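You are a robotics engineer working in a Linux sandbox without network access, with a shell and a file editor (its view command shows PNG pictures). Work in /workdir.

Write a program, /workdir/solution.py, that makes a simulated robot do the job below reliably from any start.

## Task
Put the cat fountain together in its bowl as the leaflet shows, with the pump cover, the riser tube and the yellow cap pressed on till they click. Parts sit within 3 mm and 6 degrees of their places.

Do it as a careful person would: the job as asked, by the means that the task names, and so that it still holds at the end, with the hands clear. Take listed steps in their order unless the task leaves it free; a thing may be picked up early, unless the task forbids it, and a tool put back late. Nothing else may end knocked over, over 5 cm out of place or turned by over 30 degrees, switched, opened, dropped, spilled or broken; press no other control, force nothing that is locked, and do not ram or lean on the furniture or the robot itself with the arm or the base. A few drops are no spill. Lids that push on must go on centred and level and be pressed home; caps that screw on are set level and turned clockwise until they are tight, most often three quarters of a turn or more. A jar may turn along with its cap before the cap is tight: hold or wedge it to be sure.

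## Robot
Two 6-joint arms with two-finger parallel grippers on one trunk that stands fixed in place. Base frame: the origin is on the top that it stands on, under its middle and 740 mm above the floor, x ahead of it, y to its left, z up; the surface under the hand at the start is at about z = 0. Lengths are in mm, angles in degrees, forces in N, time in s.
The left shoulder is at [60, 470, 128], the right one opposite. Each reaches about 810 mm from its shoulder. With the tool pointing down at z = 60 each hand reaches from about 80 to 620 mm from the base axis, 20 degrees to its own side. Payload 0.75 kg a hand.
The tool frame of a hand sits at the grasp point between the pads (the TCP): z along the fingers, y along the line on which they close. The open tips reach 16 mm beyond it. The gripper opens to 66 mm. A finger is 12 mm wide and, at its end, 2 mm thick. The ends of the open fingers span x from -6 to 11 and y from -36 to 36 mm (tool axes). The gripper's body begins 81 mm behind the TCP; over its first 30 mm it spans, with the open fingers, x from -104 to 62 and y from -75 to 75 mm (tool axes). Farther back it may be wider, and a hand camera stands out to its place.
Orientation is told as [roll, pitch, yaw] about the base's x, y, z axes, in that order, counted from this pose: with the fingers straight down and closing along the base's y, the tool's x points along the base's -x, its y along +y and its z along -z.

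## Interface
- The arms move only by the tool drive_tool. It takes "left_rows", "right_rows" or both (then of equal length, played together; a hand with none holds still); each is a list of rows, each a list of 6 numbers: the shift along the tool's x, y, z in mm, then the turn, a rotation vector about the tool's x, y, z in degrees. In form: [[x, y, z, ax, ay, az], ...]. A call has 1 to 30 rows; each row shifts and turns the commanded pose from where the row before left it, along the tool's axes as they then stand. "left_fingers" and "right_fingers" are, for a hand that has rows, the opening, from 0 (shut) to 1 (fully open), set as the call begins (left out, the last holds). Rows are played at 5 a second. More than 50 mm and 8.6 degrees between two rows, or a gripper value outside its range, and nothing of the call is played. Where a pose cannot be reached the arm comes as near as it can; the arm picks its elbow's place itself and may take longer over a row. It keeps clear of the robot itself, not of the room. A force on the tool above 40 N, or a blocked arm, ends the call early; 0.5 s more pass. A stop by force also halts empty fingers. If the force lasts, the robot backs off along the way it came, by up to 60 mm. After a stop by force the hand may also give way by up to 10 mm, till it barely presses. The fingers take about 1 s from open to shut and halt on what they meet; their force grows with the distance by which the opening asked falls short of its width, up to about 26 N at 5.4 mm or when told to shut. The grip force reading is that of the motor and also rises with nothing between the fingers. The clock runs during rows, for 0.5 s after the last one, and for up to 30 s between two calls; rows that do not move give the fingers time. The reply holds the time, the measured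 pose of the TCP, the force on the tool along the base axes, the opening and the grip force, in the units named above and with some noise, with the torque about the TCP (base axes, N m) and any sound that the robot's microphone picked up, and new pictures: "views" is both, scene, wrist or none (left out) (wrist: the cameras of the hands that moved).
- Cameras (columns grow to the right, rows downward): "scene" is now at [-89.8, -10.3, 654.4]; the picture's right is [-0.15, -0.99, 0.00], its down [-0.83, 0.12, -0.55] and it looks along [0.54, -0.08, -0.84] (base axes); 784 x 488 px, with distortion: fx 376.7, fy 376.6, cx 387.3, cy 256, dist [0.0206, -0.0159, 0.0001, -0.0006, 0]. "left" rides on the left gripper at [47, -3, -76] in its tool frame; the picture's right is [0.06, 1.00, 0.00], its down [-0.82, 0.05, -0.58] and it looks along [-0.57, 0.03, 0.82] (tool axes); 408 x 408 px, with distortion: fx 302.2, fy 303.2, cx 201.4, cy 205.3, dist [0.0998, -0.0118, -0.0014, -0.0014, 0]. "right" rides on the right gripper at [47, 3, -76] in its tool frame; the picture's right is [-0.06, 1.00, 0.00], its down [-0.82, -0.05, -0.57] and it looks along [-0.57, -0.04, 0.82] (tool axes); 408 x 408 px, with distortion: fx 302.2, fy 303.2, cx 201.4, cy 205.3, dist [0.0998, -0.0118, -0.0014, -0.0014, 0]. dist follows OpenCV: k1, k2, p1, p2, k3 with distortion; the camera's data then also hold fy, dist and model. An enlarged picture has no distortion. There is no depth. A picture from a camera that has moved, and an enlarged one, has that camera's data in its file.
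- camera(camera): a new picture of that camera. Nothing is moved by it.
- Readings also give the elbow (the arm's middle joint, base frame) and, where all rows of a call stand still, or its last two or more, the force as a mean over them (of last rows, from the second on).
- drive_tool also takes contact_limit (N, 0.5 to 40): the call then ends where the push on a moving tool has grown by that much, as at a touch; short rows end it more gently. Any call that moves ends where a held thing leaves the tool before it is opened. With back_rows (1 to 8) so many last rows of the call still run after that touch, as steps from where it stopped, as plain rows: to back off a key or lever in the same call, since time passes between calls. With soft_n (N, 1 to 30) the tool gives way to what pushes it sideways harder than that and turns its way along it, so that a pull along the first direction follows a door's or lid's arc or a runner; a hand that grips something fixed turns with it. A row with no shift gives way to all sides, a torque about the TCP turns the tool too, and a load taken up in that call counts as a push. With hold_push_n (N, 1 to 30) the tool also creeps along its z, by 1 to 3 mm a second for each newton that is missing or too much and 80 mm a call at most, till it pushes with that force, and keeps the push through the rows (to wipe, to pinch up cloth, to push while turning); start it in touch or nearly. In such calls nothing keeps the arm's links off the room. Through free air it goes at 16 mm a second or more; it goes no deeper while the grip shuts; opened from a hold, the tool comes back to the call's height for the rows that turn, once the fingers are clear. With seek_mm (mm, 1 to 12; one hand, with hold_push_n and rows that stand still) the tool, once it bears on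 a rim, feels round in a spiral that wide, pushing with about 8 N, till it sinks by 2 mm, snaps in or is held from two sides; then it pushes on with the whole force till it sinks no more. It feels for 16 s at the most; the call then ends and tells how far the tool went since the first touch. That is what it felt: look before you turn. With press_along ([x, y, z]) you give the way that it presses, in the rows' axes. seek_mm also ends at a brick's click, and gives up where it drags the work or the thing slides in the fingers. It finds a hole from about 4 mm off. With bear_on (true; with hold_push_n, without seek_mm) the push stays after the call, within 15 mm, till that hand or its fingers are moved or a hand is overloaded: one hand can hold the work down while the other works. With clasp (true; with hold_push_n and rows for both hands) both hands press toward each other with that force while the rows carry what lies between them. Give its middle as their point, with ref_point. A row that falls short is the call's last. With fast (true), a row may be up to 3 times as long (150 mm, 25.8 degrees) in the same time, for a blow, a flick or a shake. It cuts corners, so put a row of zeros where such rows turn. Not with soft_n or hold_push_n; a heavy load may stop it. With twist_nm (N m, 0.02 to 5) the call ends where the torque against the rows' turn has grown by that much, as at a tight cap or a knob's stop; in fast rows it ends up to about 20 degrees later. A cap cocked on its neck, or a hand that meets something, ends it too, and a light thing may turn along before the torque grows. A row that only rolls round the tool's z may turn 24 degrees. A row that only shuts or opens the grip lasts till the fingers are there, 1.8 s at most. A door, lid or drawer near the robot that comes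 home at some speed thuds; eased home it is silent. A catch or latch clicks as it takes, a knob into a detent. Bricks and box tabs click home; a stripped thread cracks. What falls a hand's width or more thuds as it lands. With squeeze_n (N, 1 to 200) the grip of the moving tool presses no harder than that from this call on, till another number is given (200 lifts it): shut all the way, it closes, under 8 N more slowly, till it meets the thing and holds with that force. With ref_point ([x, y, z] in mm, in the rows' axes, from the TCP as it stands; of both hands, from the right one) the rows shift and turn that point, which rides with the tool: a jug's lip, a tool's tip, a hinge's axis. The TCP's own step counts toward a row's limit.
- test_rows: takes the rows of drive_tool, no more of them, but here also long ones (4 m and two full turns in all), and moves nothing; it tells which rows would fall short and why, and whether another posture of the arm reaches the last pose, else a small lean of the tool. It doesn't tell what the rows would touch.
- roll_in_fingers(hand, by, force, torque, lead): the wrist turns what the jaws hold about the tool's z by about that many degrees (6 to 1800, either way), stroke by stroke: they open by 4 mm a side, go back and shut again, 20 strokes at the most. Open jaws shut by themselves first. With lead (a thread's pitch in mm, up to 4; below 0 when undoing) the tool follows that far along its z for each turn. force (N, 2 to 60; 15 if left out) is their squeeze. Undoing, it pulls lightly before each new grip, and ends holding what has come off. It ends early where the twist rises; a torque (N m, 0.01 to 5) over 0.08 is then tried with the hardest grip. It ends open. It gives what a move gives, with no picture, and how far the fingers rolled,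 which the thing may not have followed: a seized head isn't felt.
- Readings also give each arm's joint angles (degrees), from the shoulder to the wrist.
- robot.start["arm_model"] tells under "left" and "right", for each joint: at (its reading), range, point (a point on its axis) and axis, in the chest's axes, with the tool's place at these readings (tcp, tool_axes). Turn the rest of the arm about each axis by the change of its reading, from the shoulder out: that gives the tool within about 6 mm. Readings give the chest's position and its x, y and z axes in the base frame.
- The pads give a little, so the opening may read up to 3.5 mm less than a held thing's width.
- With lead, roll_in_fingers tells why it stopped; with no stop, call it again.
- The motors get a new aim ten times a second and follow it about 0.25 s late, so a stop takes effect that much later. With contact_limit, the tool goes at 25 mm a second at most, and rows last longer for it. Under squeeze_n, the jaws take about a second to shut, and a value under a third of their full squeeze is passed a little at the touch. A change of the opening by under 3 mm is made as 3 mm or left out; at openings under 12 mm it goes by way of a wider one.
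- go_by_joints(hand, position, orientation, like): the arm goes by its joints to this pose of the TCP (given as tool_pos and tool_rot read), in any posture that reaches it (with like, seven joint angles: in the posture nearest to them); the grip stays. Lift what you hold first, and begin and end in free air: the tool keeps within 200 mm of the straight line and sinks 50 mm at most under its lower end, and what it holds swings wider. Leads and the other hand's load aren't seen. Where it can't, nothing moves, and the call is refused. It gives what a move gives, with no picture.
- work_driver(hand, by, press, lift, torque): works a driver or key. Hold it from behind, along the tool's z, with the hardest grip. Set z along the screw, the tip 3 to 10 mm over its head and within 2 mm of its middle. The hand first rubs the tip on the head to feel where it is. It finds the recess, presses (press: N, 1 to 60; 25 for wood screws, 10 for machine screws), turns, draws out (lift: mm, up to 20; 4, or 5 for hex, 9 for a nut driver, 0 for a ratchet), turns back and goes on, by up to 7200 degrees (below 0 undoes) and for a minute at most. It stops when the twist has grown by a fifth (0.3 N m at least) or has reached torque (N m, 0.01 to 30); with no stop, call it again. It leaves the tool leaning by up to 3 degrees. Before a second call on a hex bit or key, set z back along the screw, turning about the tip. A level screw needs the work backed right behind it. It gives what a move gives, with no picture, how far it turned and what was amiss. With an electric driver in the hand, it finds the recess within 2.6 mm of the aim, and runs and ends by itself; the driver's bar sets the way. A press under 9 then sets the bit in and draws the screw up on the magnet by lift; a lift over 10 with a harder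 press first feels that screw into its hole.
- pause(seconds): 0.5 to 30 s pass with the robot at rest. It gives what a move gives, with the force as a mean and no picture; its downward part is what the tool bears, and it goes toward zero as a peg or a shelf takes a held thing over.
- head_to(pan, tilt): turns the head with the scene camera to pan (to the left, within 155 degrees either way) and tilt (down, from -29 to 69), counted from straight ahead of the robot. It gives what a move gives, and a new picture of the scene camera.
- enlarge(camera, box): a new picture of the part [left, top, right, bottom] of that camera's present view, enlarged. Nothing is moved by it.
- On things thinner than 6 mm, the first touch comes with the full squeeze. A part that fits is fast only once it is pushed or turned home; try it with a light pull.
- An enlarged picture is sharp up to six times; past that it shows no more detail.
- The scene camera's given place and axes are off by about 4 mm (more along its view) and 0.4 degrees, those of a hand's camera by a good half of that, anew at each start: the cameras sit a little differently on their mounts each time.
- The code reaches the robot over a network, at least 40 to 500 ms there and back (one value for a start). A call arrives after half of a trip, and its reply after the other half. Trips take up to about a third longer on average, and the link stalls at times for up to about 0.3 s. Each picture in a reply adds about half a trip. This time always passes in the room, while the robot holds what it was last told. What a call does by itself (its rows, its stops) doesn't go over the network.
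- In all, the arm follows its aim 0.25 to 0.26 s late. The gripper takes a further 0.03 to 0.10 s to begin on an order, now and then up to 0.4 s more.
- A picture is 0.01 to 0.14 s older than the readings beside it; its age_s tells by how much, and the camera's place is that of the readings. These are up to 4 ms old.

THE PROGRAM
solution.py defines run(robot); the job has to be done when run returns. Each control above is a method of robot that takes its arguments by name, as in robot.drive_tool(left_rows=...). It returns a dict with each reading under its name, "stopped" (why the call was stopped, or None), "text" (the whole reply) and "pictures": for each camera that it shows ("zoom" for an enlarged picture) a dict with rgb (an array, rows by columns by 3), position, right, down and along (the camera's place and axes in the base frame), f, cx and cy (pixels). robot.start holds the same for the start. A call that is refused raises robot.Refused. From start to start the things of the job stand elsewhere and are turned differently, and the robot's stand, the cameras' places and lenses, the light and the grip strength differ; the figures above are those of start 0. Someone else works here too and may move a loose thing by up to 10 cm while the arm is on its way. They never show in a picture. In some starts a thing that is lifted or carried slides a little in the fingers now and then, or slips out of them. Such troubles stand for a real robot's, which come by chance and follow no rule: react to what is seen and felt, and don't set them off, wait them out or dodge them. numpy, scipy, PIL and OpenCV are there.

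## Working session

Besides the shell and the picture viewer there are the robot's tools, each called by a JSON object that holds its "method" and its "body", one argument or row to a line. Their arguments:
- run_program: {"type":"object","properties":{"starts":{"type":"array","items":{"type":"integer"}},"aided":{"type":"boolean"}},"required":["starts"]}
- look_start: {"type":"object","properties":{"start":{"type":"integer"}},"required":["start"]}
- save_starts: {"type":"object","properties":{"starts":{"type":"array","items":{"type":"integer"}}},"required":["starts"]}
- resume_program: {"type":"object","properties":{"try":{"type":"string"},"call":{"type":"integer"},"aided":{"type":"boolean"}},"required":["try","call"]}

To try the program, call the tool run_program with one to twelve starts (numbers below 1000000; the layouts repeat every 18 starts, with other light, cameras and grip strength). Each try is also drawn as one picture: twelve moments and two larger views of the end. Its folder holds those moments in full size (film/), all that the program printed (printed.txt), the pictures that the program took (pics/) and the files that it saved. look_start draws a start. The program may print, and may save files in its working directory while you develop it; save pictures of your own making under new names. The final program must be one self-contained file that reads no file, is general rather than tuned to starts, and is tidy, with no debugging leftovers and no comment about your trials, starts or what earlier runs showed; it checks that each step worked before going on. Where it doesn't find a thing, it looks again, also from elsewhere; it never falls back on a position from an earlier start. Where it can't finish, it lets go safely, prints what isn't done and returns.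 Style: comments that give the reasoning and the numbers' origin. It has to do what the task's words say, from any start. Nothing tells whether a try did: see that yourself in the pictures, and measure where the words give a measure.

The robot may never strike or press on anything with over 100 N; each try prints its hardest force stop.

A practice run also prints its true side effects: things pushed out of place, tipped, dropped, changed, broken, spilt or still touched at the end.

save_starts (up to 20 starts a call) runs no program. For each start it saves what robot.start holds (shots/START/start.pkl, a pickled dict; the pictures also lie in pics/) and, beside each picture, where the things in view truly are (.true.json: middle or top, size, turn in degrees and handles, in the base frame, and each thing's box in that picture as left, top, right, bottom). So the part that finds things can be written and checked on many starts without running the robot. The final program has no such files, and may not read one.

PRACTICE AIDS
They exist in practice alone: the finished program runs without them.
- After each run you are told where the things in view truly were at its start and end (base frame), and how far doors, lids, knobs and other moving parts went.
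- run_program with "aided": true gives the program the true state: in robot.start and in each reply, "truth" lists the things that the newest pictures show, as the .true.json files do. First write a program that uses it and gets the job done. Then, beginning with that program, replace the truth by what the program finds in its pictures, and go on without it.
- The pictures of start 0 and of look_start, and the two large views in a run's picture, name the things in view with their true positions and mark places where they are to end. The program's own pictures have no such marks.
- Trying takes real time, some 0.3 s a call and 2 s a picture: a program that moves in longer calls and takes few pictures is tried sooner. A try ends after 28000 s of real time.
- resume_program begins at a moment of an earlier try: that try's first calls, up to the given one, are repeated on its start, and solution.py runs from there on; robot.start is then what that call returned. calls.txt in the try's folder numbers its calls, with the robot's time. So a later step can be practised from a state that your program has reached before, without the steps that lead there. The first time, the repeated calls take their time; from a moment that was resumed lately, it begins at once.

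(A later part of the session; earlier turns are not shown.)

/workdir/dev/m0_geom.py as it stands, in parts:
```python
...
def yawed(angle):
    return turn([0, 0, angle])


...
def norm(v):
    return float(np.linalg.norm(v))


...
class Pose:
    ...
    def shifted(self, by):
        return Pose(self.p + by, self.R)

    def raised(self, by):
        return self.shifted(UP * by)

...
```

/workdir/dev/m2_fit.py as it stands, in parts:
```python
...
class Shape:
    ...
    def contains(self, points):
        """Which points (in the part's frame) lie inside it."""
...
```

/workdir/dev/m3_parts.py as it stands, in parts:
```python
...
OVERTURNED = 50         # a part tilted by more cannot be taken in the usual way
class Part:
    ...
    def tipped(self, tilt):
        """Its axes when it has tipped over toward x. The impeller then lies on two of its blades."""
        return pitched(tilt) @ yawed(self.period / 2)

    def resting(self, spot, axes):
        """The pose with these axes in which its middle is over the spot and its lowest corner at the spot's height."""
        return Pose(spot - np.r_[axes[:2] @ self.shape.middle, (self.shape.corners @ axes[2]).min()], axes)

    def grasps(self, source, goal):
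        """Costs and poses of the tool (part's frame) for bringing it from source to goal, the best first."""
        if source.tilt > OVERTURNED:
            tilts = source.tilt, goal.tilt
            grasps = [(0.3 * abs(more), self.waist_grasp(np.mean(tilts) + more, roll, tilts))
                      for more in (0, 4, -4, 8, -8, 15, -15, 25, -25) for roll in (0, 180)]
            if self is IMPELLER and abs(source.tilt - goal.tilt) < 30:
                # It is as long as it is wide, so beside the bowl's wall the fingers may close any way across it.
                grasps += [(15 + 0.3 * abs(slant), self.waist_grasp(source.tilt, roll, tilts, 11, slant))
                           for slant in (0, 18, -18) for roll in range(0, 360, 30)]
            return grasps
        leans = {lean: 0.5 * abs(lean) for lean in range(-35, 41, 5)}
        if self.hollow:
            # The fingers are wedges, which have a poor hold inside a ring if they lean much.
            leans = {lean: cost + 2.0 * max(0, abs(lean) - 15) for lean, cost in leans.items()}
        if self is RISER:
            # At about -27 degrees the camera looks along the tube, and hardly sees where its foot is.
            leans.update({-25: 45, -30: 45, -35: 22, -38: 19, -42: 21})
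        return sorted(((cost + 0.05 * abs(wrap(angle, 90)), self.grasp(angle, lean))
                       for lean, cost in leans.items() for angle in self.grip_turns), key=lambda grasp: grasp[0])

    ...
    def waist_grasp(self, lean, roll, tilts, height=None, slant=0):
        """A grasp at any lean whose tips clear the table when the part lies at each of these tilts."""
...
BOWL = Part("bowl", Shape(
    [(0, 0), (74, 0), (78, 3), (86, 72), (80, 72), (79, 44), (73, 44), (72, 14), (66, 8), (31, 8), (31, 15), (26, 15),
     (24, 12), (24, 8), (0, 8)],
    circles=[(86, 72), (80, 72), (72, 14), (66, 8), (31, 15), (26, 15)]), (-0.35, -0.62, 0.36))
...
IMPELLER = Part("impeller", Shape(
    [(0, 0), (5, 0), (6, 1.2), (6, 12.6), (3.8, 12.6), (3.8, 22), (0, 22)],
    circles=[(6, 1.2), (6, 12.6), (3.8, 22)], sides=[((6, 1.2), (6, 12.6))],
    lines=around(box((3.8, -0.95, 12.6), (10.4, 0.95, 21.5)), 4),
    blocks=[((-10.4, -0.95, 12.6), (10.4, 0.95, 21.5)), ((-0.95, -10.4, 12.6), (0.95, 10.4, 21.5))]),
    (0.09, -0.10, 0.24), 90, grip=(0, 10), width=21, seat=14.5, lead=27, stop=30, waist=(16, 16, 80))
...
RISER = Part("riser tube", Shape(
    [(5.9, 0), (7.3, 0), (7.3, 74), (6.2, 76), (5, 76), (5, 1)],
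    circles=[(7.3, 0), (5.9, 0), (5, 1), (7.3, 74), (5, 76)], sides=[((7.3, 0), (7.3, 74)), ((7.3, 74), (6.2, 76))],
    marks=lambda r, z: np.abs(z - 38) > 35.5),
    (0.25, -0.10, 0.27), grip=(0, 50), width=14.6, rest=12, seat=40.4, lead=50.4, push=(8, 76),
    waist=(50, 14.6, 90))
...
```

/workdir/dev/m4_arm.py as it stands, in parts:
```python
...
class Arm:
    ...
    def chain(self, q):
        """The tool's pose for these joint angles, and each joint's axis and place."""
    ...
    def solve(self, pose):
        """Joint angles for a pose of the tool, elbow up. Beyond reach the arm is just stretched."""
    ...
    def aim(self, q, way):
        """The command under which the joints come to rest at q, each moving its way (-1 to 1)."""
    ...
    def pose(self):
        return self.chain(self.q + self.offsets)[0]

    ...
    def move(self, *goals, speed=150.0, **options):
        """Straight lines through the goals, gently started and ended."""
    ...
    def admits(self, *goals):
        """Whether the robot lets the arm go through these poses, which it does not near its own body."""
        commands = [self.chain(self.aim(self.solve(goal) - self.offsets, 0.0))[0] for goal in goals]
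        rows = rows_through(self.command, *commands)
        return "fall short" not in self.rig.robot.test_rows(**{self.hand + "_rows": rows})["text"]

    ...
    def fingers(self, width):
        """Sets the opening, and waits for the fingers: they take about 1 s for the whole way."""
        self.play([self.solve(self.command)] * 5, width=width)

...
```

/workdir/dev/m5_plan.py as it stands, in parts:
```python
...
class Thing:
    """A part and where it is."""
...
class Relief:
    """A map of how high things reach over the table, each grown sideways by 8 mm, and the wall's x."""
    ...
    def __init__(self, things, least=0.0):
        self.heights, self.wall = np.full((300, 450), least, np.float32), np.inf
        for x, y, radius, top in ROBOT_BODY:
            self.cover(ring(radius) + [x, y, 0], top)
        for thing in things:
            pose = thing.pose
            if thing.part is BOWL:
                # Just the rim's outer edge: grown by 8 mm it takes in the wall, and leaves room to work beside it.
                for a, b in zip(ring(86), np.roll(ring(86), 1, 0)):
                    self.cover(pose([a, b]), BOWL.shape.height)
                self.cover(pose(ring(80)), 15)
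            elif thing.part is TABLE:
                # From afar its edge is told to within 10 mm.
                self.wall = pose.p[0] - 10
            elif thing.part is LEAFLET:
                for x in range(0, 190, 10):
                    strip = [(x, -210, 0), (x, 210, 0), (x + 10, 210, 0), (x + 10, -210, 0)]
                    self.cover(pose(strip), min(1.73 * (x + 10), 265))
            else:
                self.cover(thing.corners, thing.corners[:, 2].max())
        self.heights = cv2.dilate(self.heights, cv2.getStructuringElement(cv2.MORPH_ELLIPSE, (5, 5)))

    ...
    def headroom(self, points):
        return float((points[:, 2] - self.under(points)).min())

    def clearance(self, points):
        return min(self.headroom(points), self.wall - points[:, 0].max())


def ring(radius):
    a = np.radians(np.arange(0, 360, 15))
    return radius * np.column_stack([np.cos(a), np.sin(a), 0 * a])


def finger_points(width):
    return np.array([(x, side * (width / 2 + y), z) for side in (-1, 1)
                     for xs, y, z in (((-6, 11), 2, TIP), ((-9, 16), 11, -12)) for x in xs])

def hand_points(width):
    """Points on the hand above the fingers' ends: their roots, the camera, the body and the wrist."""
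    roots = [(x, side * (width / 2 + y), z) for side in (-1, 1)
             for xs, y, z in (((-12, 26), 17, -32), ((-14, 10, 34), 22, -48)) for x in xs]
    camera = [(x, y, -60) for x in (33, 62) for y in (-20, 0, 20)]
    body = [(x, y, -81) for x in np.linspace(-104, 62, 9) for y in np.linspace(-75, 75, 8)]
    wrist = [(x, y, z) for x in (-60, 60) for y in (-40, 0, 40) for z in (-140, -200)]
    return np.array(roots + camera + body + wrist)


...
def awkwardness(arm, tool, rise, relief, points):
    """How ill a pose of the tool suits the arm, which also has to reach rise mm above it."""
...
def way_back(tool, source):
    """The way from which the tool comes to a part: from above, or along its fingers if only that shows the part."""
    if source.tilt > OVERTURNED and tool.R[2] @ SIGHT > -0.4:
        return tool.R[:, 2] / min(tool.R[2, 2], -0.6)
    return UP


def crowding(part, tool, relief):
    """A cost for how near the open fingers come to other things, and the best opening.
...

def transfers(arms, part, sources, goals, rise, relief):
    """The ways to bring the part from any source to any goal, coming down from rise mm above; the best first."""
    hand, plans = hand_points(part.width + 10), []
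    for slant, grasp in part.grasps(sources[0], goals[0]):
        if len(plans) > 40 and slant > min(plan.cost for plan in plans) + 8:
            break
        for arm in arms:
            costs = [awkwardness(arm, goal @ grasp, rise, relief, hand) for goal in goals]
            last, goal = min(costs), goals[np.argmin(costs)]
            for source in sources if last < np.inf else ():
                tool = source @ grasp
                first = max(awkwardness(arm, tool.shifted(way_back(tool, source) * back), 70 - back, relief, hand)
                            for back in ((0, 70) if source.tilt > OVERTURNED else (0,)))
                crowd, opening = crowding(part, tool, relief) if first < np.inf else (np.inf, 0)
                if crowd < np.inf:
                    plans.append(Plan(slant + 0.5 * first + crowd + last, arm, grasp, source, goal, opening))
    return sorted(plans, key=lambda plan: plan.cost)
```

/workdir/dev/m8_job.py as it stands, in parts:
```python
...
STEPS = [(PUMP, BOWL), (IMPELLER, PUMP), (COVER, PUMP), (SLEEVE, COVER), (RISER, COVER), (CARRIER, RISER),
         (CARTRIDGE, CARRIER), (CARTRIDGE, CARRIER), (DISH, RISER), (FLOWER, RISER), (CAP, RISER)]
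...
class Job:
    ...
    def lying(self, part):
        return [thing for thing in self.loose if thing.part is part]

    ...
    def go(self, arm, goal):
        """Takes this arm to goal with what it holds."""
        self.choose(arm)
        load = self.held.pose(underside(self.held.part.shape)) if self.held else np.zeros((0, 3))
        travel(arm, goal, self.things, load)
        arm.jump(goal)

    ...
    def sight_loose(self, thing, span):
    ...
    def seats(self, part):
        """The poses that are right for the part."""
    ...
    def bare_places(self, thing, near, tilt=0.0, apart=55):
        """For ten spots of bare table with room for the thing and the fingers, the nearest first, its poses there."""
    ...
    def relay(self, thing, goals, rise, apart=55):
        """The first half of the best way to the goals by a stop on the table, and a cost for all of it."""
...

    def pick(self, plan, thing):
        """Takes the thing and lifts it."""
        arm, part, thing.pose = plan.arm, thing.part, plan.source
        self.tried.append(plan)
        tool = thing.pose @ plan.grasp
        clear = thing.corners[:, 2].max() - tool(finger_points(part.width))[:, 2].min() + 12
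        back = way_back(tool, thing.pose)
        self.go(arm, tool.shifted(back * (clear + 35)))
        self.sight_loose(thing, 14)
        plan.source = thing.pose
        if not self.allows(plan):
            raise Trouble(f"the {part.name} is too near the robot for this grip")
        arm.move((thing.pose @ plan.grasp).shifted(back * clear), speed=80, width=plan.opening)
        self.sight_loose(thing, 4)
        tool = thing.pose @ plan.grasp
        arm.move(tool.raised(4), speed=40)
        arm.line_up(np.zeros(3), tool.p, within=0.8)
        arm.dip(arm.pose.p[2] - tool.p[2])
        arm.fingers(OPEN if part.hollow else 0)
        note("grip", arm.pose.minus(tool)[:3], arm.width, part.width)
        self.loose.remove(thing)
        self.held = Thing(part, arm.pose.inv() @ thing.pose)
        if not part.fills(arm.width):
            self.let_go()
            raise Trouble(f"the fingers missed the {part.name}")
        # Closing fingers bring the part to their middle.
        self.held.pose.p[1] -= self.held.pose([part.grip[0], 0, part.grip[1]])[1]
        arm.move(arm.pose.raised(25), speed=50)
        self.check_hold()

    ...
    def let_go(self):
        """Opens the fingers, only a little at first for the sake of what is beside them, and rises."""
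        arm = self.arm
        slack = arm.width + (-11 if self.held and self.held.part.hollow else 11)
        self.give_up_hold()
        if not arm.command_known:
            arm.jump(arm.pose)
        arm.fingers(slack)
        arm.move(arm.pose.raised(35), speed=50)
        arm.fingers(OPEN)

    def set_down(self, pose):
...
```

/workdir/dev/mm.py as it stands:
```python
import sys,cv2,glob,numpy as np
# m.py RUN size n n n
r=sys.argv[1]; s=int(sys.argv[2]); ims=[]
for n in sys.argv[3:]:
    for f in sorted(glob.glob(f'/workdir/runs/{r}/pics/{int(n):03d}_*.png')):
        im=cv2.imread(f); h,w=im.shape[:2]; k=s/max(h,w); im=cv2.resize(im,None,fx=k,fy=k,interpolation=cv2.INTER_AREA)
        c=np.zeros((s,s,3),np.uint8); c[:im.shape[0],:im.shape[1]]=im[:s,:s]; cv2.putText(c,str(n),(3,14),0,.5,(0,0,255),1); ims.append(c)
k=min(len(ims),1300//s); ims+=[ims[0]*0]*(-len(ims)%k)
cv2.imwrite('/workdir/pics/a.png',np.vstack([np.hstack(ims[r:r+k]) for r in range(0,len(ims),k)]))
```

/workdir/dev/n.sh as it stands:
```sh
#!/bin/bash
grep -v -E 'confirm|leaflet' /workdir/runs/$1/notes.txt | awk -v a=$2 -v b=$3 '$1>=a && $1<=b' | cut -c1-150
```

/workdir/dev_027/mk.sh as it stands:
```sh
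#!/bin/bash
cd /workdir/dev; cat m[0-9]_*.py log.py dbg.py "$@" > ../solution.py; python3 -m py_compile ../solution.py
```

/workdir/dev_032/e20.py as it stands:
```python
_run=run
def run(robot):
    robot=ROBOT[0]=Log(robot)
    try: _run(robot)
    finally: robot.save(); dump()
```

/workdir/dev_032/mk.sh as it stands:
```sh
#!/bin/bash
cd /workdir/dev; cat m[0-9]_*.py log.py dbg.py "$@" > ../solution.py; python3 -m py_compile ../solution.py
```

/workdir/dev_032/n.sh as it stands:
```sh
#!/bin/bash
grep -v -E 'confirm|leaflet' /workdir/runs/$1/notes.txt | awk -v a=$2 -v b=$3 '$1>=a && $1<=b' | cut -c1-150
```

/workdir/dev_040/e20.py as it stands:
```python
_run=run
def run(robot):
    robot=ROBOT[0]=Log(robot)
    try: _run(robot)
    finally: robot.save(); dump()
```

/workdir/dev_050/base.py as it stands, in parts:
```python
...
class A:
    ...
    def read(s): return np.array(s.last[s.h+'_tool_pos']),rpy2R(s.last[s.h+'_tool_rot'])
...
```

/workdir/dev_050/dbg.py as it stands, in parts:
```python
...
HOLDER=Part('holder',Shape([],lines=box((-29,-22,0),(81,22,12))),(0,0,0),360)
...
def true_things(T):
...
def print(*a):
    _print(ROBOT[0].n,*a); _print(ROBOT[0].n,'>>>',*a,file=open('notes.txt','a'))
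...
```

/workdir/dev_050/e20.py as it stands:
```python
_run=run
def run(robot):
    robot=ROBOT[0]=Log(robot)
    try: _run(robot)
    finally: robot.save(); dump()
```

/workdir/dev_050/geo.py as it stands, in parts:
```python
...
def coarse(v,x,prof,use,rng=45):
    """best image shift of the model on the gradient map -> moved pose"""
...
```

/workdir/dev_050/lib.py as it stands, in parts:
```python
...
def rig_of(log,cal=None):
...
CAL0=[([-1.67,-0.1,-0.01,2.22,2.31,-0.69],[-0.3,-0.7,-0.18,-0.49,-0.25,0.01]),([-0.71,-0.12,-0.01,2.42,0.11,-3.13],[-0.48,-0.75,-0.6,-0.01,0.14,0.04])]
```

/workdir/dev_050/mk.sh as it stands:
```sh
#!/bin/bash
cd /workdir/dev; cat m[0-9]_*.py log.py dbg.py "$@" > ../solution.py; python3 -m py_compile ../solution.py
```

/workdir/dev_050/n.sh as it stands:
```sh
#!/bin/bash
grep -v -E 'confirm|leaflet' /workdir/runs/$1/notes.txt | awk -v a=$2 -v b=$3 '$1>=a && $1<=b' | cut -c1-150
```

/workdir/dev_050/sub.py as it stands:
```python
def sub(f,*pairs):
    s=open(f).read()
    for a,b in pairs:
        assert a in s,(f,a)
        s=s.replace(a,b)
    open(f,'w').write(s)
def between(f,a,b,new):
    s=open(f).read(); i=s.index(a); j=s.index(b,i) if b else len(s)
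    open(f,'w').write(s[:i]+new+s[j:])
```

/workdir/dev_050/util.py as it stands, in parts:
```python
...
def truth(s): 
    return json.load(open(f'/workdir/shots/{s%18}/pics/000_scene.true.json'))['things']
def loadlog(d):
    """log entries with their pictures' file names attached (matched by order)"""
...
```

```bash
cd /workdir/dev; cat > /tmp/e.py <<'EOF'
from sub import *
sub('m4_arm.py',
("""        commands = [self.chain(self.aim(self.solve(goal) - self.offsets, 0.0))[0] for goal in goals]
""","""        path = [self.solve(goal) - self.offsets for goal in goals]
        commands = [self.chain(self.aim(q, np.sign(q - last)))[0] for last, q in zip([self.q] + path, path)]
"""))
EOF
PYTHONPATH=. python3 /tmp/e.py; cat e30.py | cut -c1-200; cat h.sh; python3 mm.py 053_start82 320 $(ls ../runs/053_start82/pics | grep png | awk -F_ '$1>322 && $1<440 {print $1}' | sort -n | tr '\n' ' ' | cut -d' ' -f1-16)
```

```text
# fault injection: drops each part once
import random,traceback
_follow=Arm.follow; DROPS={}; RND=random.Random()
TN={v:k for k,v in NAMES.items()}
def tell(job,part):
    T=job.rig.robot.camera(camera='scene').get('truth',[])+job.rig.robot.camera(camera=job.arm.hand).get('truth',[])
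    return sorted({(*t['centre'],t['tilt'],t['yaw']) for t in T if t['name']==TN[part]})
def follow(s,path,**kw):
    job=JOB[0]; k=len(job.built)-1
    if job.held and k in DROPS:
        C=[f.name for f in traceback.extract_stack()]; mode=DROPS[k]
        if mode=='lift' and 'pick' in C or mode!='lift' and 'travel' in C and 'insert' in C and norm((s.chain(path[-1])[0].p-s.pose.p)[:2])>50:
            P=np.array([(s.chain(q+s.offsets)[0]@job.held.pose).p[:2] for q in path]); d=np.linalg.norm(P-P[-1],axis=1)
            cut=len(path) if mode=='lift' else int(np.argmin(abs(d-(RND.choice([0,0,RND.uniform(0,90)]) if mode=='over' else RND.uniform(90,max(d[0],100))))))+1
            del DROPS[k]; part=job.held.part
            _follow(s,path[:cut]); at=(s.pose@job.held.pose)(part.shape.middle)
            s.fingers(s.width+(-12 if part.hollow else 12)); s.fingers(OPEN if part.hollow else 0); s.command_known=False
            print('DROP',part.name,mode,at.round(),round(norm((at-job.built[0].pose.p)[:2])),'->',tell(job,part))
            raise Trouble('injected')
    return _follow(s,path,**kw)
Arm.follow=follow
_run=run
def run(robot):
    RND.seed(SEED+int(1000*robot.start['left_tool_pos'][0]))
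    for k in WHICH: DROPS[k]=RND.choice(MODES)
    robot=ROBOT[0]=Log(robot)
    try: _run(robot)
    finally: robot.save(); dump()
#!/bin/bash
# summary of a harness run
for d in /workdir/runs/$1_*; do echo "== $(basename $d)"; grep -E '>>>|TURN|RELAY|FOUND' $d/notes.txt | grep -v injected | cut -c1-${2:-110}; done
```

View /workdir/pics/a.png

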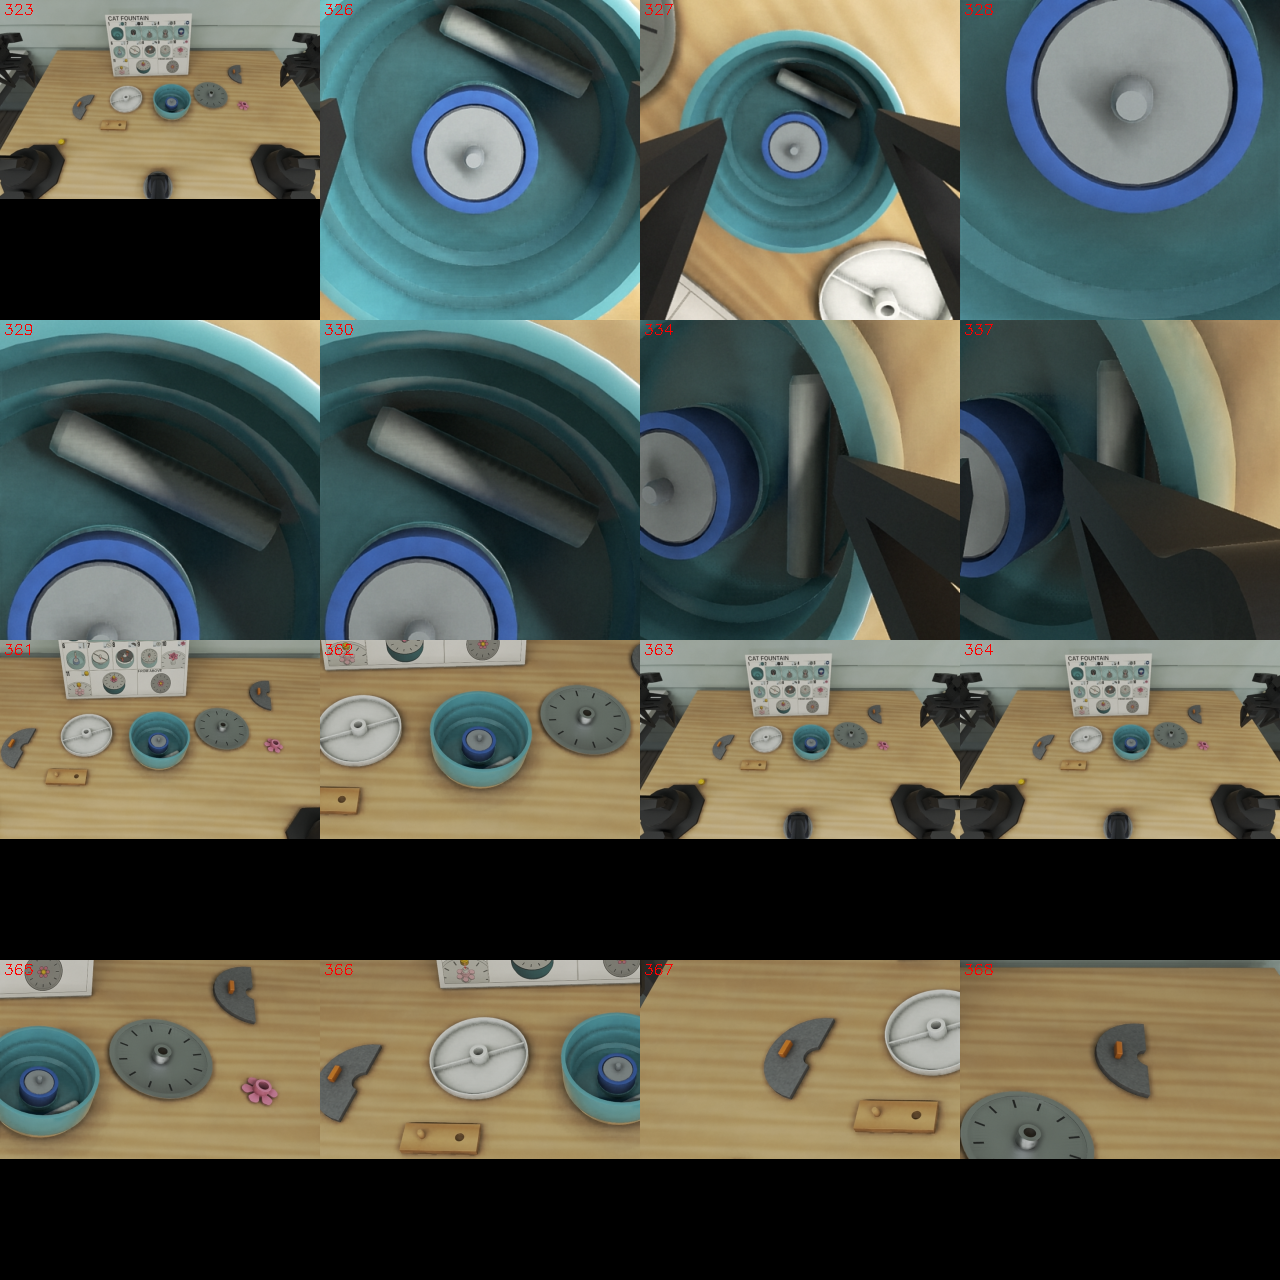

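```bash
cd /workdir/dev; cat > /tmp/e.py <<'EOF'
from sub import *
sub('m3_parts.py',
("""                           for slant in (0, 18, -18) for roll in range(0, 360, 30)]
""","""                           for slant in (0, 18, -18) for roll in range(0, 360, 30)]
            if self is RISER and abs(source.tilt - goal.tilt) < 30:
                # Lying in the bowl, only its middle leaves room for a finger on the wall's side.
                grasps += [(10 + 0.3 * abs(more), self.waist_grasp(source.tilt + more, roll, tilts, 38))
                           for more in (0, 10, -10, 20, -20) for roll in (0, 180)]
"""))
sub('m5_plan.py',
("""        self.heights, self.wall = np.full((300, 450), least, np.float32), np.inf
""","""        self.things, self.heights, self.wall = things, np.full((300, 450), least, np.float32), np.inf
"""),
("""        return min(self.headroom(points), self.wall - points[:, 0].max())
""","""        return min(self.headroom(points), self.wall - points[:, 0].max())

    def within(self, points):
        \"\"\"The share of the points that lie inside the things themselves.\"\"\"
        return np.any([thing.part.shape.contains(thing.pose.inv()(points)) for thing in self.things], 0).mean()

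    def in_bowl(self, point):
        return any(thing.part is BOWL and norm((point - thing.pose.p)[:2]) < 75 and point[2] < 60
                   for thing in self.things)
"""),
("""def hand_points(width):
    \"\"\"Points on the hand above the fingers' ends: their roots, the camera, the body and the wrist.\"\"\"
    roots = [(x, side * (width / 2 + y), z) for side in (-1, 1)
             for xs, y, z in (((-12, 26), 17, -32), ((-14, 10, 34), 22, -48)) for x in xs]
    camera =""","""def finger_backs(width):
    \"\"\"Points all over the fingers' outer faces; from the tips up they get wider and thicker.\"\"\"
    return np.array([(x, side * (width / 2 + 2 + 0.28 * up), TIP - up) for side in (-1, 1)
                     for up in range(0, 70, 4) for x in np.linspace(-4 - 0.14 * up, 10 + 0.33 * up, 3)])


def hand_points(width=None):
    \"\"\"Points on the camera, the body and the wrist, and given their opening on the fingers' roots.\"\"\"
    roots = [(x, side * (width / 2 + y), z) for side in ((-1, 1) if width else ())
             for xs, y, z in (((-12, 26), 17, -32), ((-14, 10, 34), 22, -48)) for x in xs]
    camera ="""),
("""def transfers(arms, part, sources, goals, rise, relief):
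""","""def scraping(part, tool, relief):
    \"\"\"As crowding, for a part that has fallen into the bowl, where the relief is too coarse.\"\"\"
    options = []
    for cost, spare in ((0, 14), (4, 9), (8, 5.5)):
        opening = part.opening(spare)
        # What is 2 mm from the fingers may yet touch them; what is 2 mm into them does not give way.
        near, hard = (relief.within(tool(finger_backs(opening + more))) for more in (4, -4))
        options.append((cost + 200 * near if hard < 0.02 else np.inf, opening))
    return min(options)


def transfers(arms, part, sources, goals, rise, relief):
"""),
("""    hand, plans = hand_points(part.width + 10), []
""","""    fallen = sources[0].tilt > OVERTURNED and relief.in_bowl(sources[0](part.shape.middle))
    hand, plans = hand_points(part.width + 10), []
    taking, room = (hand_points(), scraping) if fallen else (hand, crowding)
"""),
("""                first = max(awkwardness(arm, tool.shifted(way_back(tool, source) * back), 70 - back, relief, hand)""",
 """                first = max(awkwardness(arm, tool.shifted(way_back(tool, source) * back), 70 - back, relief, taking)"""),
("crowd, opening = crowding(part, tool, relief) if first","crowd, opening = room(part, tool, relief) if first"))
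sub('m8_job.py',
("""        self.go(arm, tool.shifted(back * (clear + 35)))
        self.sight_loose(thing, 14)
""","""        above = tool.shifted(back * (clear + 35))
        lift = self.room_to_open(above)
        self.go(arm, above.raised(lift))
        self.sight_loose(thing, 14)
"""),
("""        arm.move((thing.pose @ plan.grasp).shifted(back * clear), speed=80, width=plan.opening)
""","""        if lift:
            arm.fingers(plan.opening)
        arm.move((thing.pose @ plan.grasp).shifted(back * clear), speed=80, width=plan.opening)
"""),
("""    def pick(self, plan, thing):
""","""    def room_to_open(self, tool):
        \"\"\"How much higher the tool has to be for its fingers to open fully: beside the bowl's wall, over the rim.\"\"\"
        return max(0.0, 5 - Relief(self.built[:1]).headroom(tool(finger_backs(OPEN))))

    def pick(self, plan, thing):
"""),
("""        arm.move(arm.pose.raised(35), speed=50)
        arm.fingers(OPEN)
""","""        arm.move(arm.pose.raised(35 + self.room_to_open(arm.pose.raised(35))), speed=50)
        arm.fingers(OPEN)
"""))
EOF
PYTHONPATH=. python3 /tmp/e.py; cat > y8.py <<'EOF'
from lib import *
import lib,time,sys
exec(open('dbg.py').read().split('_print=print')[0]); lib.note=lambda *a:None
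log=loadlog('009_start0'); rig=rig_of(log,CAL0); Job.allows=lambda s,p:True
for s,part,k in ((10,RISER,4),(3,RISER,4),(10,IMPELLER,1),(3,IMPELLER,1)):
    row=[]; t0=time.time()
    for az in range(0,360,60):
      for r in ((51,40) if part is RISER else (58,42)):
        job=Job.__new__(Job); job.rig=rig; job.tried=[]; T=true_things(truth(s))
        job.built=[t for t in T if t.part is BOWL]; job.loose=[t for t in T if t.part not in (BOWL,HOLDER)]; job.holder=job.lying(RISER)[0].pose.p
        for p,_ in STEPS[:k]: job.built.append(Thing(p,job.seats(p)[0])); job.loose.remove(job.lying(p)[0])
        thing=job.lying(part)[0]; thing.pose=part.resting(job.built[0].pose.p+yawed(az)@[r,0,8],yawed(az+90)@part.tipped(part.waist[2]))
        goals=sum(job.bare_places(thing,thing.pose.p*[1,1,0],0,110)[:6],[])
        plan=job.plan(thing,goals); how='d'
        if not plan: plan=job.relay(thing,goals[::2],50,130)[1]; how='r'
        row.append('--' if not plan else '%s%d/t%d/w%d'%(how,plan.cost,180-(plan.source@plan.grasp).tilt,plan.opening))
    print(s,part.name,' '.join(row),round(time.time()-t0),flush=True)
EOF
python3 y8.py
```

```text
10 riser tube r51/t7/w20 -- r51/t7/w20 -- r50/t7/w20 -- r51/t7/w20 -- r50/t7/w20 -- r49/t7/w20 -- 100
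3 riser tube r51/t7/w20 -- r52/t7/w20 -- r51/t0/w20 -- r52/t7/w20 -- r52/t7/w20 -- r49/t7/w20 -- 88
10 impeller r36/t0/w30 r16/t0/w35 r33/t18/w35 r17/t0/w35 r35/t0/w30 r16/t0/w35 r36/t0/w30 r17/t0/w35 r59/t18/w26 r16/t0/w35 r36/t0/w30 r16/t0/w35 72
3 impeller r36/t18/w35 r16/t0/w35 r33/t18/w35 r15/t0/w35 r35/t0/w30 r16/t0/w35 r36/t0/w30 r16/t0/w35 r59/t18/w26 r15/t0/w35 r36/t0/w30 r16/t0/w35 84
```

```bash
cd /workdir/dev; cat > /tmp/e.py <<'EOF'
from sub import *
between('m3_parts.py',"                # Lying in the bowl, only its middle","            return grasps",
"""                # Beside the bowl's wall only its middle leaves room for the fingers, beside the sleeve only its ends.
                grasps += [(10 + 0.3 * abs(more), self.waist_grasp(source.tilt + more, roll, tilts, height))
                           for more in (0, 12, -12) for roll in (0, 180) for height in (38, 9, 67)]
""")
EOF
PYTHONPATH=. python3 /tmp/e.py; sed -i 's/((10,RISER,4),(3,RISER,4),(10,IMPELLER,1),(3,IMPELLER,1))/((10,RISER,4),)/; s/(51,40) if/(46,39) if/' y8.py; python3 y8.py
cat > /tmp/cfg.py <<'EOF'
SEED=5; WHICH=[4]; MODES=['over']
STEPS=STEPS[:5]
EOF
sed -i 's/RND.choice(\[0,0,RND.uniform(0,90)\])/OVER()/; s/^_run=run/OVER=lambda:RND.choice([0,0,RND.uniform(0,90)])\n_run=run/' e30.py; echo 'OVER=lambda:RND.uniform(15,55)' >> /tmp/cfg.py; ./mk.sh e30.py /tmp/cfg.py
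```

```text
10 riser tube r32/t0/w20 -- r38/t4/w20 -- r35/t0/w20 -- r32/t0/w20 -- r30/t0/w20 -- r30/t0/w20 -- 120
```

{"method": "run_program", "body": {
  "starts": [1,2,10],
  "aided": true
}}

```text
start 1: the program ran to its end; ended at 551 s after 290 calls; force stops 0; side effects: none; picture: runs/057_start1/film.png
truly, at the start (base frame, mm): fountain bowl middle [331.0, -12.0, 36.0], turned -88.0 degrees; fountain pump middle [64.0, -137.0, 11.0], turned -38.0 degrees; impeller middle [195.0, 31.0, 11.0], turned -134.0 degrees; foam sleeve middle [2.0, 129.0, 13.0], turned -44.0 degrees; filter carrier middle [365.0, 180.0, 11.0], turned 86.0 degrees; filter cartridge middle [440.0, -404.0, 10.0], turned -58.0 degrees; filter cartridge middle [370.0, 385.0, 10.0], turned -73.0 degrees; drinking dish middle [365.0, -205.0, 11.0], turned -90.0 degrees; fountain flower middle [83.0, -333.0, 9.0], turned 150.0 degrees; pump cover middle [194.0, -211.0, 12.0], turned 69.0 degrees; riser tube middle [220.0, 264.0, 50.0], turned -80.0 degrees; bubbler cap middle [275.0, 443.0, 8.0], turned 27.0 degrees; drying holder middle [224.0, 238.0, 14.0], turned -80.0 degrees; leaflet middle [626.0, -78.0, 133.0], turned -91.0 degrees
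truly, at the end (base frame, mm): fountain bowl middle [331.0, -12.0, 36.0], turned -88.0 degrees; fountain pump middle [331.0, -12.0, 19.0], turned -84.0 degrees; foam sleeve middle [331.0, -13.0, 28.0], turned -13.0 degrees; filter carrier middle [365.0, 180.0, 11.0], turned 86.0 degrees; filter cartridge middle [440.0, -404.0, 10.0], turned -58.0 degrees; filter cartridge middle [370.0, 385.0, 10.0], turned -73.0 degrees; drinking dish middle [365.0, -205.0, 11.0], turned -90.0 degrees; fountain flower middle [83.0, -333.0, 9.0], turned 150.0 degrees; pump cover middle [331.0, -12.0, 38.0], turned 70.0 degrees; riser tube middle [331.0, -12.0, 78.0], turned 129.0 degrees; bubbler cap middle [275.0, 443.0, 8.0], turned 27.0 degrees; drying holder middle [224.0, 239.0, 14.0], turned -80.0 degrees
213 DROP riser tube over [321.  21. 118.] 35 -> [(316.0, 46.0, 63.0, 47, -93.0)]
213 Trouble: injected
290 The fountain is put together.
peak MB 454 cpu s 44

start 2: the program ran to its end; ended at 974 s after 597 calls; force stops 0; side effects: none; picture: runs/057_start2/film.png
truly, at the start (base frame, mm): fountain bowl middle [236.0, -47.0, 36.0], turned -101.0 degrees; fountain pump middle [84.0, -200.0, 11.0], turned 50.0 degrees; impeller middle [381.0, -60.0, 11.0], turned 6.0 degrees; foam sleeve middle [35.0, 212.0, 13.0], turned -106.0 degrees; filter carrier middle [320.0, 158.0, 11.0], turned 175.0 degrees; filter cartridge middle [320.0, -517.0, 10.0], turned -121.0 degrees; filter cartridge middle [459.0, 356.0, 10.0], turned -48.0 degrees; drinking dish middle [269.0, -252.0, 11.0], turned -90.0 degrees; fountain flower middle [137.0, -306.0, 9.0], turned 175.0 degrees; pump cover middle [25.0, -287.0, 12.0], turned 172.0 degrees; riser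 tube middle [174.0, 176.0, 50.0], turned -80.0 degrees; bubbler cap middle [162.0, 294.0, 8.0], turned 108.0 degrees; leaflet middle [556.0, -117.0, 133.0], turned -93.0 degrees; drying holder middle [179.0, 150.0, 14.0], turned -80.0 degrees
truly, at the end (base frame, mm): fountain bowl middle [236.0, -47.0, 36.0], turned -101.0 degrees; foam sleeve middle [236.0, -47.0, 28.0], turned -97.0 degrees; filter carrier middle [327.0, 163.0, 11.0], turned 175.0 degrees; filter cartridge middle [320.0, -517.0, 10.0], turned -121.0 degrees; filter cartridge middle [459.0, 356.0, 10.0], turned -48.0 degrees; drinking dish middle [268.0, -250.0, 11.0], turned -90.0 degrees; fountain flower middle [137.0, -306.0, 9.0], turned 175.0 degrees; pump cover middle [236.0, -47.0, 38.0], turned 125.0 degrees; riser tube middle [333.0, 187.0, 10.0], turned -114.0 degrees; bubbler cap middle [162.0, 294.0, 8.0], turned 108.0 degrees; drying holder middle [178.0, 151.0, 14.0], turned -80.0 degrees
215 DROP riser tube over [231. -10. 117.] 36 -> [(199.0, -30.0, 15.0, 90, 135.0)]
215 Trouble: injected
264 Trouble: the right arm was stopped: stopped in row 9 (right hand): the held thing left the tool; the commanded pose is now the measured one
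332 Trouble: the fingers missed the riser tube
492 Trouble: the riser tube is not seated
520 Trouble: the riser tube is not where it was
557 Trouble: the fingers missed the riser tube
595 Trouble: the fingers missed the riser tube
597 Not fitted: riser tube
peak MB 404 cpu s 105

start 10: the program ran to its end; ended at 1012 s after 524 calls; force stops 0; side effects: none; picture: runs/057_start10/film.png
truly, at the start (base frame, mm): fountain bowl middle [358.0, -64.0, 36.0], turned -93.0 degrees; fountain pump middle [202.0, -133.0, 11.0], turned -144.0 degrees; impeller middle [212.0, 2.0, 11.0], turned 170.0 degrees; foam sleeve middle [103.0, 60.0, 13.0], turned 78.0 degrees; filter carrier middle [403.0, 159.0, 11.0], turned -69.0 degrees; filter cartridge middle [589.0, -437.0, 10.0], turned -13.0 degrees; filter cartridge middle [362.0, 375.0, 10.0], turned -12.0 degrees; drinking dish middle [431.0, -271.0, 11.0], turned -86.0 degrees; fountain flower middle [364.0, -419.0, 9.0], turned -164.0 degrees; pump cover middle [235.0, -416.0, 12.0], turned -92.0 degrees; riser tube middle [256.0, 225.0, 50.0], turned -92.0 degrees; bubbler cap middle [175.0, 403.0, 8.0], turned 117.0 degrees; drying holder middle [255.0, 199.0, 14.0], turned -92.0 degrees; leaflet middle [665.0, 42.0, 133.0], turned -88.0 degrees
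truly, at the end (base frame, mm): fountain bowl middle [358.0, -64.0, 36.0], turned -93.0 degrees; foam sleeve middle [358.0, -63.0, 28.0], turned 35.0 degrees; filter carrier middle [403.0, 159.0, 11.0], turned -69.0 degrees; filter cartridge middle [589.0, -437.0, 10.0], turned -13.0 degrees; filter cartridge middle [362.0, 375.0, 10.0], turned -12.0 degrees; drinking dish middle [431.0, -271.0, 11.0], turned -86.0 degrees; fountain flower middle [364.0, -419.0, 9.0], turned -164.0 degrees; pump cover middle [358.0, -64.0, 38.0], turned -47.0 degrees; riser tube middle [358.0, -64.0, 78.0], turned 3.0 degrees; bubbler cap middle [175.0, 403.0, 8.0], turned 117.0 degrees; drying holder middle [255.0, 199.0, 14.0], turned -92.0 degrees
234 DROP riser tube over [354. -40. 117.] 24 -> [(346.0, -5.0, 45.0, 25, 22.0)]
234 Trouble: injected
382 Trouble: the riser tube is not seated
524 The fountain is put together.
peak MB 471 cpu s 62
```

```bash
cd /workdir/dev; ./n.sh 057_start2 215 597 | grep -v -E ' rim | sight |table|rough|push' | cut -c1-100 | awk '!/ examine /' | head -70; echo; ./n.sh 057_start10 234 400 | grep -E 'FOUND|TURN|RELAY|PLAN|>>>|heard|grip' | cut -c1-90
```

```text
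215 >>> DROP riser tube over [231. -10. 117.] 36 -> [(199.0, -30.0, 15.0, 90, 135.0)]
215 >>> Trouble: injected
233 FOUND 0.71 [200.3 -28.7 21. ] 92
250 TURN right 40 80 90 [ 230.2 -385.2 7.3]
253 pick riser tube 0.63/191 d[-0.4 -1. -3.1 1.4 -1.3 -0.1]
256 pick riser tube 0.60/204 d[-0.1 -0.2 -0.9 0. -0. 0.1]
260 grip [0.3 0.5 3.9] 11.2 14.6
262 hold riser tube 0.59/88 d[ 0.3 0.6 -0.5 -0.7 0.7 -0.5]
264 >>> Trouble: the right arm was stopped: stopped in row 9 (right hand): the held thing left the t
286 FOUND 0.73 [213. -80.7 19.8] 88
305 TURN right 22 85 90 [ 230.2 -385.2 7.3]
310 pick riser tube 0.81/124 d[ 2.3 -0.6 -2.6 -0. -0.1 0.1]
314 pick riser tube 0.61/141 d[-1.2 0.2 0.2 -0.3 -1.1 0. ]
329 grip [3.3 1.5 9.8] 0.0 14.6
332 >>> Trouble: the fingers missed the riser tube
347 FOUND 0.68 [213.8 -82.2 21.1] 93
358 TURN right 42 81 90 [ 240. -170.5 7.3]
362 pick riser tube 0.82/72 d[ 4.1 0.3 -4.6 -0. 0. -0.6]
365 pick riser tube 0.79/82 d[-1.6 0.5 -0.6 -0. -0.1 -0.1]
368 grip [0.1 0.5 4.7] 12.0 14.6
370 hold riser tube 0.97/51 d[ 0.6 -0.2 -1.5 -0.1 -0.4 -0.3]
375 hold riser tube 0.95/51 d[ 0.3 0.2 -0.3 -0.7 -0. -0.1]
379 TURN right 23 53 0 [ 240. -368.5 0. ]
382 pick riser tube 0.67/158 d[2.3 3.3 8.9 0.6 0. 0.7]
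384 pick riser tube 0.63/195 d[-0.4 1. -0.5 0.3 0. -0. ]
388 grip [2.5 2.1 1.4] 12.6 14.6
390 hold riser tube 0.63/89 d[ 1.9 0.3 -0.6 0.6 -0. -1.8]
395 hold riser tube 0.70/95 d[ 0.4 1.1 2. 1. -0.5 -0. ]
400 PLAN riser tube right 0 0
408 pick riser tube 0.73/208 d[ 0.7 0.4 4.1 0.2 -0.4 -0. ]
411 pick riser tube 0.72/208 d[ 0.3 0.2 -0.3 0.2 -0.4 -0. ]
416 grip [ 1.2 -0.2 -0.4] 12.9 14.6
418 hold riser tube 0.78/93 d[ 0.1 1.2 0.7 1.2 -0.5 -0. ]
425 hold riser tube 0.78/92 d[-0.1 0.1 0.2 0. -0.1 0. ]
428 lined up [-0.7 0.3 -2.8 -0.6 0.4 -0.1]
429 down -2.0 [ 0.1 0.6 3.9 0.4 -0.2 0.2] [-0.9 -2.6 3.1]
430 hold riser tube 0.79/91 d[ 0.3 -0.2 0.3 -0.3 -0.1 -0. ]
434 inspect riser tube 0.74/207 d[ 0.1 0.2 2.9 0.4 -0.2 -0. ]
437 inspect riser tube 0.74/215 d[ 0. 0.3 0.2 -0. 0.1 0. ]
449 inspect riser tube 0.74/213 d[ 0. -0. 0. 0. -0. -0.]
467 inspect riser tube 0.74/212 d[-0.1 0. 0.2 0. -0. 0. ]
475 inspect riser tube 0.74/212 d[ 0.1 -0.1 -0.2 -0.1 0. 0. ]
492 inspect riser tube 0.72/213 d[-0.3 0.1 0.8 0.1 -0.1 -0. ]
492 >>> Trouble: the riser tube is not seated
497 TURN left 30 131 90 [346.9 144.6 7.3]
501 pick riser tube 0.75/191 d[ 2.6 2.6 -2.9 -0.1 -0.1 -0. ]
503 pick riser tube 0.73/221 d[-0.5 -1. -0.5 0.4 -0.4 -0. ]
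506 grip [-0.4 0. 0.2] 12.9 14.6
508 hold riser tube 0.74/71 d[ 1.9 1.8 -1.3 -3.1 2.7 -0. ]
513 hold riser tube 0.58/75 d[ 0.3 -0.6 0.7 -0.9 -0.9 -0.2]
517 TURN left 31 60 0 [300. 271.5 0. ]
520 pick riser tube 0.22/96 d[ 4. 10. -1.3 -0.1 -0.1 1.3]
520 >>> Trouble: the riser tube is not where it was
533 FOUND 0.73 [330.5 179. 13.5] 88
533 TURN left 24 59 0 [180. 331.5 0. ]
537 pick riser tube 0.63/92 d[-0.4 -1. -3.6 -0. -0.1 0.1]
539 pick riser tube 0.53/169 d[-0.5 0.6 -0.1 -0.2 -0.4 -0. ]
554 grip [ -4.7 -12.1 17.2] 0.0 14.6
557 >>> Trouble: the fingers missed the riser tube
571 FOUND 0.75 [332.9 183.2 14. ] 90
571 TURN left 25 60 0 [180. 331.5 0. ]
575 pick riser tube 0.61/91 d[ 0.1 -1.4 -4.4 -0.2 -0.5 0.2]
577 pick riser tube 0.60/170 d[ 0.9 -0.6 0.6 0.3 0.6 -0.1]
592 grip [-4.1 -9.8 15.8] 0.0 14.6
595 >>> Trouble: the fingers missed the riser tube
597 >>> Not fitted: riser tube

234 >>> DROP riser tube over [354. -40. 117.] 24 -> [(346.0, -5.0, 45.0, 25, 22.0)]
234 >>> Trouble: injected
254 FOUND 0.68 [345.5 -5.1 45.2] 155
254 TURN right 17 130 90 [190.2 -75.8 7.3]
264 grip [ 0.5 -0.3 0.5] 12.5 14.6
275 TURN right 23 53 0 [ 160. -272.5 0. ]
288 grip [ 0.7 -0.3 0.2] 12.5 14.6
300 PLAN riser tube right 0 0
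315 grip [ 1.1 0.2 -0.6] 12.5 14.6
382 >>> Trouble: the riser tube is not seated
387 TURN left 31 120 90 [281. 120.4 7.3]
```

```bash
cd /workdir/dev; ./mk.sh e20.py; rm -rf ../dev_057; cp -r /workdir/dev /workdir/dev_057; echo ok
```

```text
ok
```

{"method": "run_program", "body": {
  "starts": [90,91,92,93]
}}

```text
start 90: the program ran to its end; ended at 1020 s after 554 calls; force stops 0; side effects: none; picture: runs/058_start90/film.png
truly, at the start (base frame, mm): fountain bowl middle [368.0, -74.0, 36.0], turned -87.0 degrees; fountain pump middle [241.0, -288.0, 11.0], turned -16.0 degrees; impeller middle [191.0, -210.0, 11.0], turned 10.0 degrees; foam sleeve middle [184.0, -106.0, 13.0], turned -62.0 degrees; filter carrier middle [437.0, 135.0, 11.0], turned 111.0 degrees; filter cartridge middle [481.0, -553.0, 10.0], turned 11.0 degrees; filter cartridge middle [372.0, 339.0, 10.0], turned -84.0 degrees; drinking dish middle [426.0, -290.0, 11.0], turned -99.0 degrees; fountain flower middle [261.0, -508.0, 9.0], turned -154.0 degrees; pump cover middle [277.0, -393.0, 12.0], turned 56.0 degrees; riser tube middle [271.0, 227.0, 50.0], turned -82.0 degrees; bubbler cap middle [227.0, 34.0, 8.0], turned 86.0 degrees; drying holder middle [275.0, 202.0, 14.0], turned -82.0 degrees; leaflet middle [672.0, -25.0, 133.0], turned -94.0 degrees
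truly, at the end (base frame, mm): fountain bowl middle [368.0, -74.0, 36.0], turned -87.0 degrees; filter carrier middle [369.0, -74.0, 55.0], turned 46.0 degrees; filter cartridge middle [343.0, -47.0, 57.0], turned 46.0 degrees; drinking dish middle [369.0, -73.0, 77.0], turned -74.0 degrees; fountain flower middle [368.0, -74.0, 97.0], turned -74.0 degrees; bubbler cap middle [368.0, -74.0, 116.0], turned 70.0 degrees; drying holder middle [274.0, 202.0, 14.0], turned -81.0 degrees
554 The fountain is put together.
peak MB 331 cpu s 81

start 91: the program ran to its end; ended at 819 s after 512 calls; force stops 0; side effects: none; picture: runs/058_start91/film.png
truly, at the start (base frame, mm): fountain bowl middle [331.0, -12.0, 36.0], turned -88.0 degrees; fountain pump middle [64.0, -137.0, 11.0], turned -38.0 degrees; impeller middle [195.0, 31.0, 11.0], turned -134.0 degrees; foam sleeve middle [2.0, 129.0, 13.0], turned -44.0 degrees; filter carrier middle [365.0, 180.0, 11.0], turned 86.0 degrees; filter cartridge middle [440.0, -404.0, 10.0], turned -58.0 degrees; filter cartridge middle [370.0, 385.0, 10.0], turned -73.0 degrees; drinking dish middle [365.0, -205.0, 11.0], turned -90.0 degrees; fountain flower middle [83.0, -333.0, 9.0], turned 150.0 degrees; pump cover middle [194.0, -211.0, 12.0], turned 69.0 degrees; riser tube middle [220.0, 264.0, 50.0], turned -80.0 degrees; bubbler cap middle [275.0, 443.0, 8.0], turned 27.0 degrees; drying holder middle [224.0, 238.0, 14.0], turned -80.0 degrees; leaflet middle [626.0, -78.0, 133.0], turned -91.0 degrees
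truly, at the end (base frame, mm): fountain bowl middle [331.0, -12.0, 36.0], turned -88.0 degrees; impeller middle [332.0, -11.0, 25.0], turned -122.0 degrees; filter carrier middle [332.0, -12.0, 55.0], turned 121.0 degrees; drinking dish middle [332.0, -12.0, 77.0], turned -59.0 degrees; fountain flower middle [331.0, -11.0, 97.0], turned -30.0 degrees; bubbler cap middle [332.0, -12.0, 116.0], turned -19.0 degrees; drying holder middle [224.0, 239.0, 14.0], turned -80.0 degrees
49 Trouble: the pump is not where it was
512 The fountain is put together.
peak MB 309 cpu s 70

start 92: the program ran to its end; ended at 1000 s after 537 calls; force stops 0; side effects: none; picture: runs/058_start92/film.png
truly, at the start (base frame, mm): fountain bowl middle [236.0, -47.0, 36.0], turned -101.0 degrees; fountain pump middle [84.0, -200.0, 11.0], turned 50.0 degrees; impeller middle [381.0, -60.0, 11.0], turned 6.0 degrees; foam sleeve middle [35.0, 212.0, 13.0], turned -106.0 degrees; filter carrier middle [320.0, 158.0, 11.0], turned 175.0 degrees; filter cartridge middle [320.0, -517.0, 10.0], turned -121.0 degrees; filter cartridge middle [459.0, 356.0, 10.0], turned -48.0 degrees; drinking dish middle [269.0, -252.0, 11.0], turned -90.0 degrees; fountain flower middle [137.0, -306.0, 9.0], turned 175.0 degrees; pump cover middle [25.0, -287.0, 12.0], turned 172.0 degrees; riser tube middle [174.0, 176.0, 50.0], turned -80.0 degrees; bubbler cap middle [162.0, 294.0, 8.0], turned 108.0 degrees; leaflet middle [556.0, -117.0, 133.0], turned -93.0 degrees; drying holder middle [179.0, 150.0, 14.0], turned -80.0 degrees
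truly, at the end (base frame, mm): fountain bowl middle [163.0, -42.0, 36.0], turned -101.0 degrees; fountain pump middle [164.0, -41.0, 19.0], turned 34.0 degrees; drinking dish middle [164.0, -41.0, 77.0], turned -75.0 degrees; fountain flower middle [164.0, -42.0, 97.0], turned -166.0 degrees; bubbler cap middle [164.0, -41.0, 116.0], turned 93.0 degrees; drying holder middle [179.0, 150.0, 14.0], turned -80.0 degrees
27 Trouble: the right hand's pictures of the bowl do not agree
537 The fountain is put together.
peak MB 305 cpu s 75

start 93: the program ran to its end; ended at 1154 s after 626 calls; force stops 0; side effects: none; picture: runs/058_start93/film.png
truly, at the start (base frame, mm): fountain bowl middle [325.0, -66.0, 36.0], turned 91.0 degrees; fountain pump middle [177.0, -6.0, 11.0], turned 94.0 degrees; impeller middle [109.0, 79.0, 11.0], turned 159.0 degrees; foam sleeve middle [137.0, 201.0, 13.0], turned -179.0 degrees; filter carrier middle [351.0, 135.0, 11.0], turned -84.0 degrees; filter cartridge middle [353.0, -411.0, 10.0], turned 174.0 degrees; filter cartridge middle [381.0, 334.0, 10.0], turned -152.0 degrees; drinking dish middle [365.0, -255.0, 11.0], turned -90.0 degrees; fountain flower middle [42.0, -334.0, 9.0], turned -103.0 degrees; pump cover middle [163.0, -125.0, 12.0], turned 69.0 degrees; riser tube middle [215.0, 188.0, 50.0], turned -91.0 degrees; bubbler cap middle [86.0, -51.0, 8.0], turned 179.0 degrees; drying holder middle [214.0, 162.0, 14.0], turned -91.0 degrees; leaflet middle [578.0, 58.0, 133.0], turned -90.0 degrees
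truly, at the end (base frame, mm): fountain bowl middle [392.0, -67.0, 36.0], turned 91.0 degrees; filter cartridge middle [421.0, -95.0, 57.0], turned -135.0 degrees; drinking dish middle [392.0, -67.0, 77.0], turned -75.0 degrees; fountain flower middle [393.0, -67.0, 97.0], turned -136.0 degrees; bubbler cap middle [392.0, -67.0, 116.0], turned -100.0 degrees; drying holder middle [213.0, 162.0, 14.0], turned -91.0 degrees
26 Trouble: the right hand's pictures of the bowl do not agree
523 Trouble: the flower is too near the robot for this grip
626 The fountain is put together.
peak MB 338 cpu s 101
```

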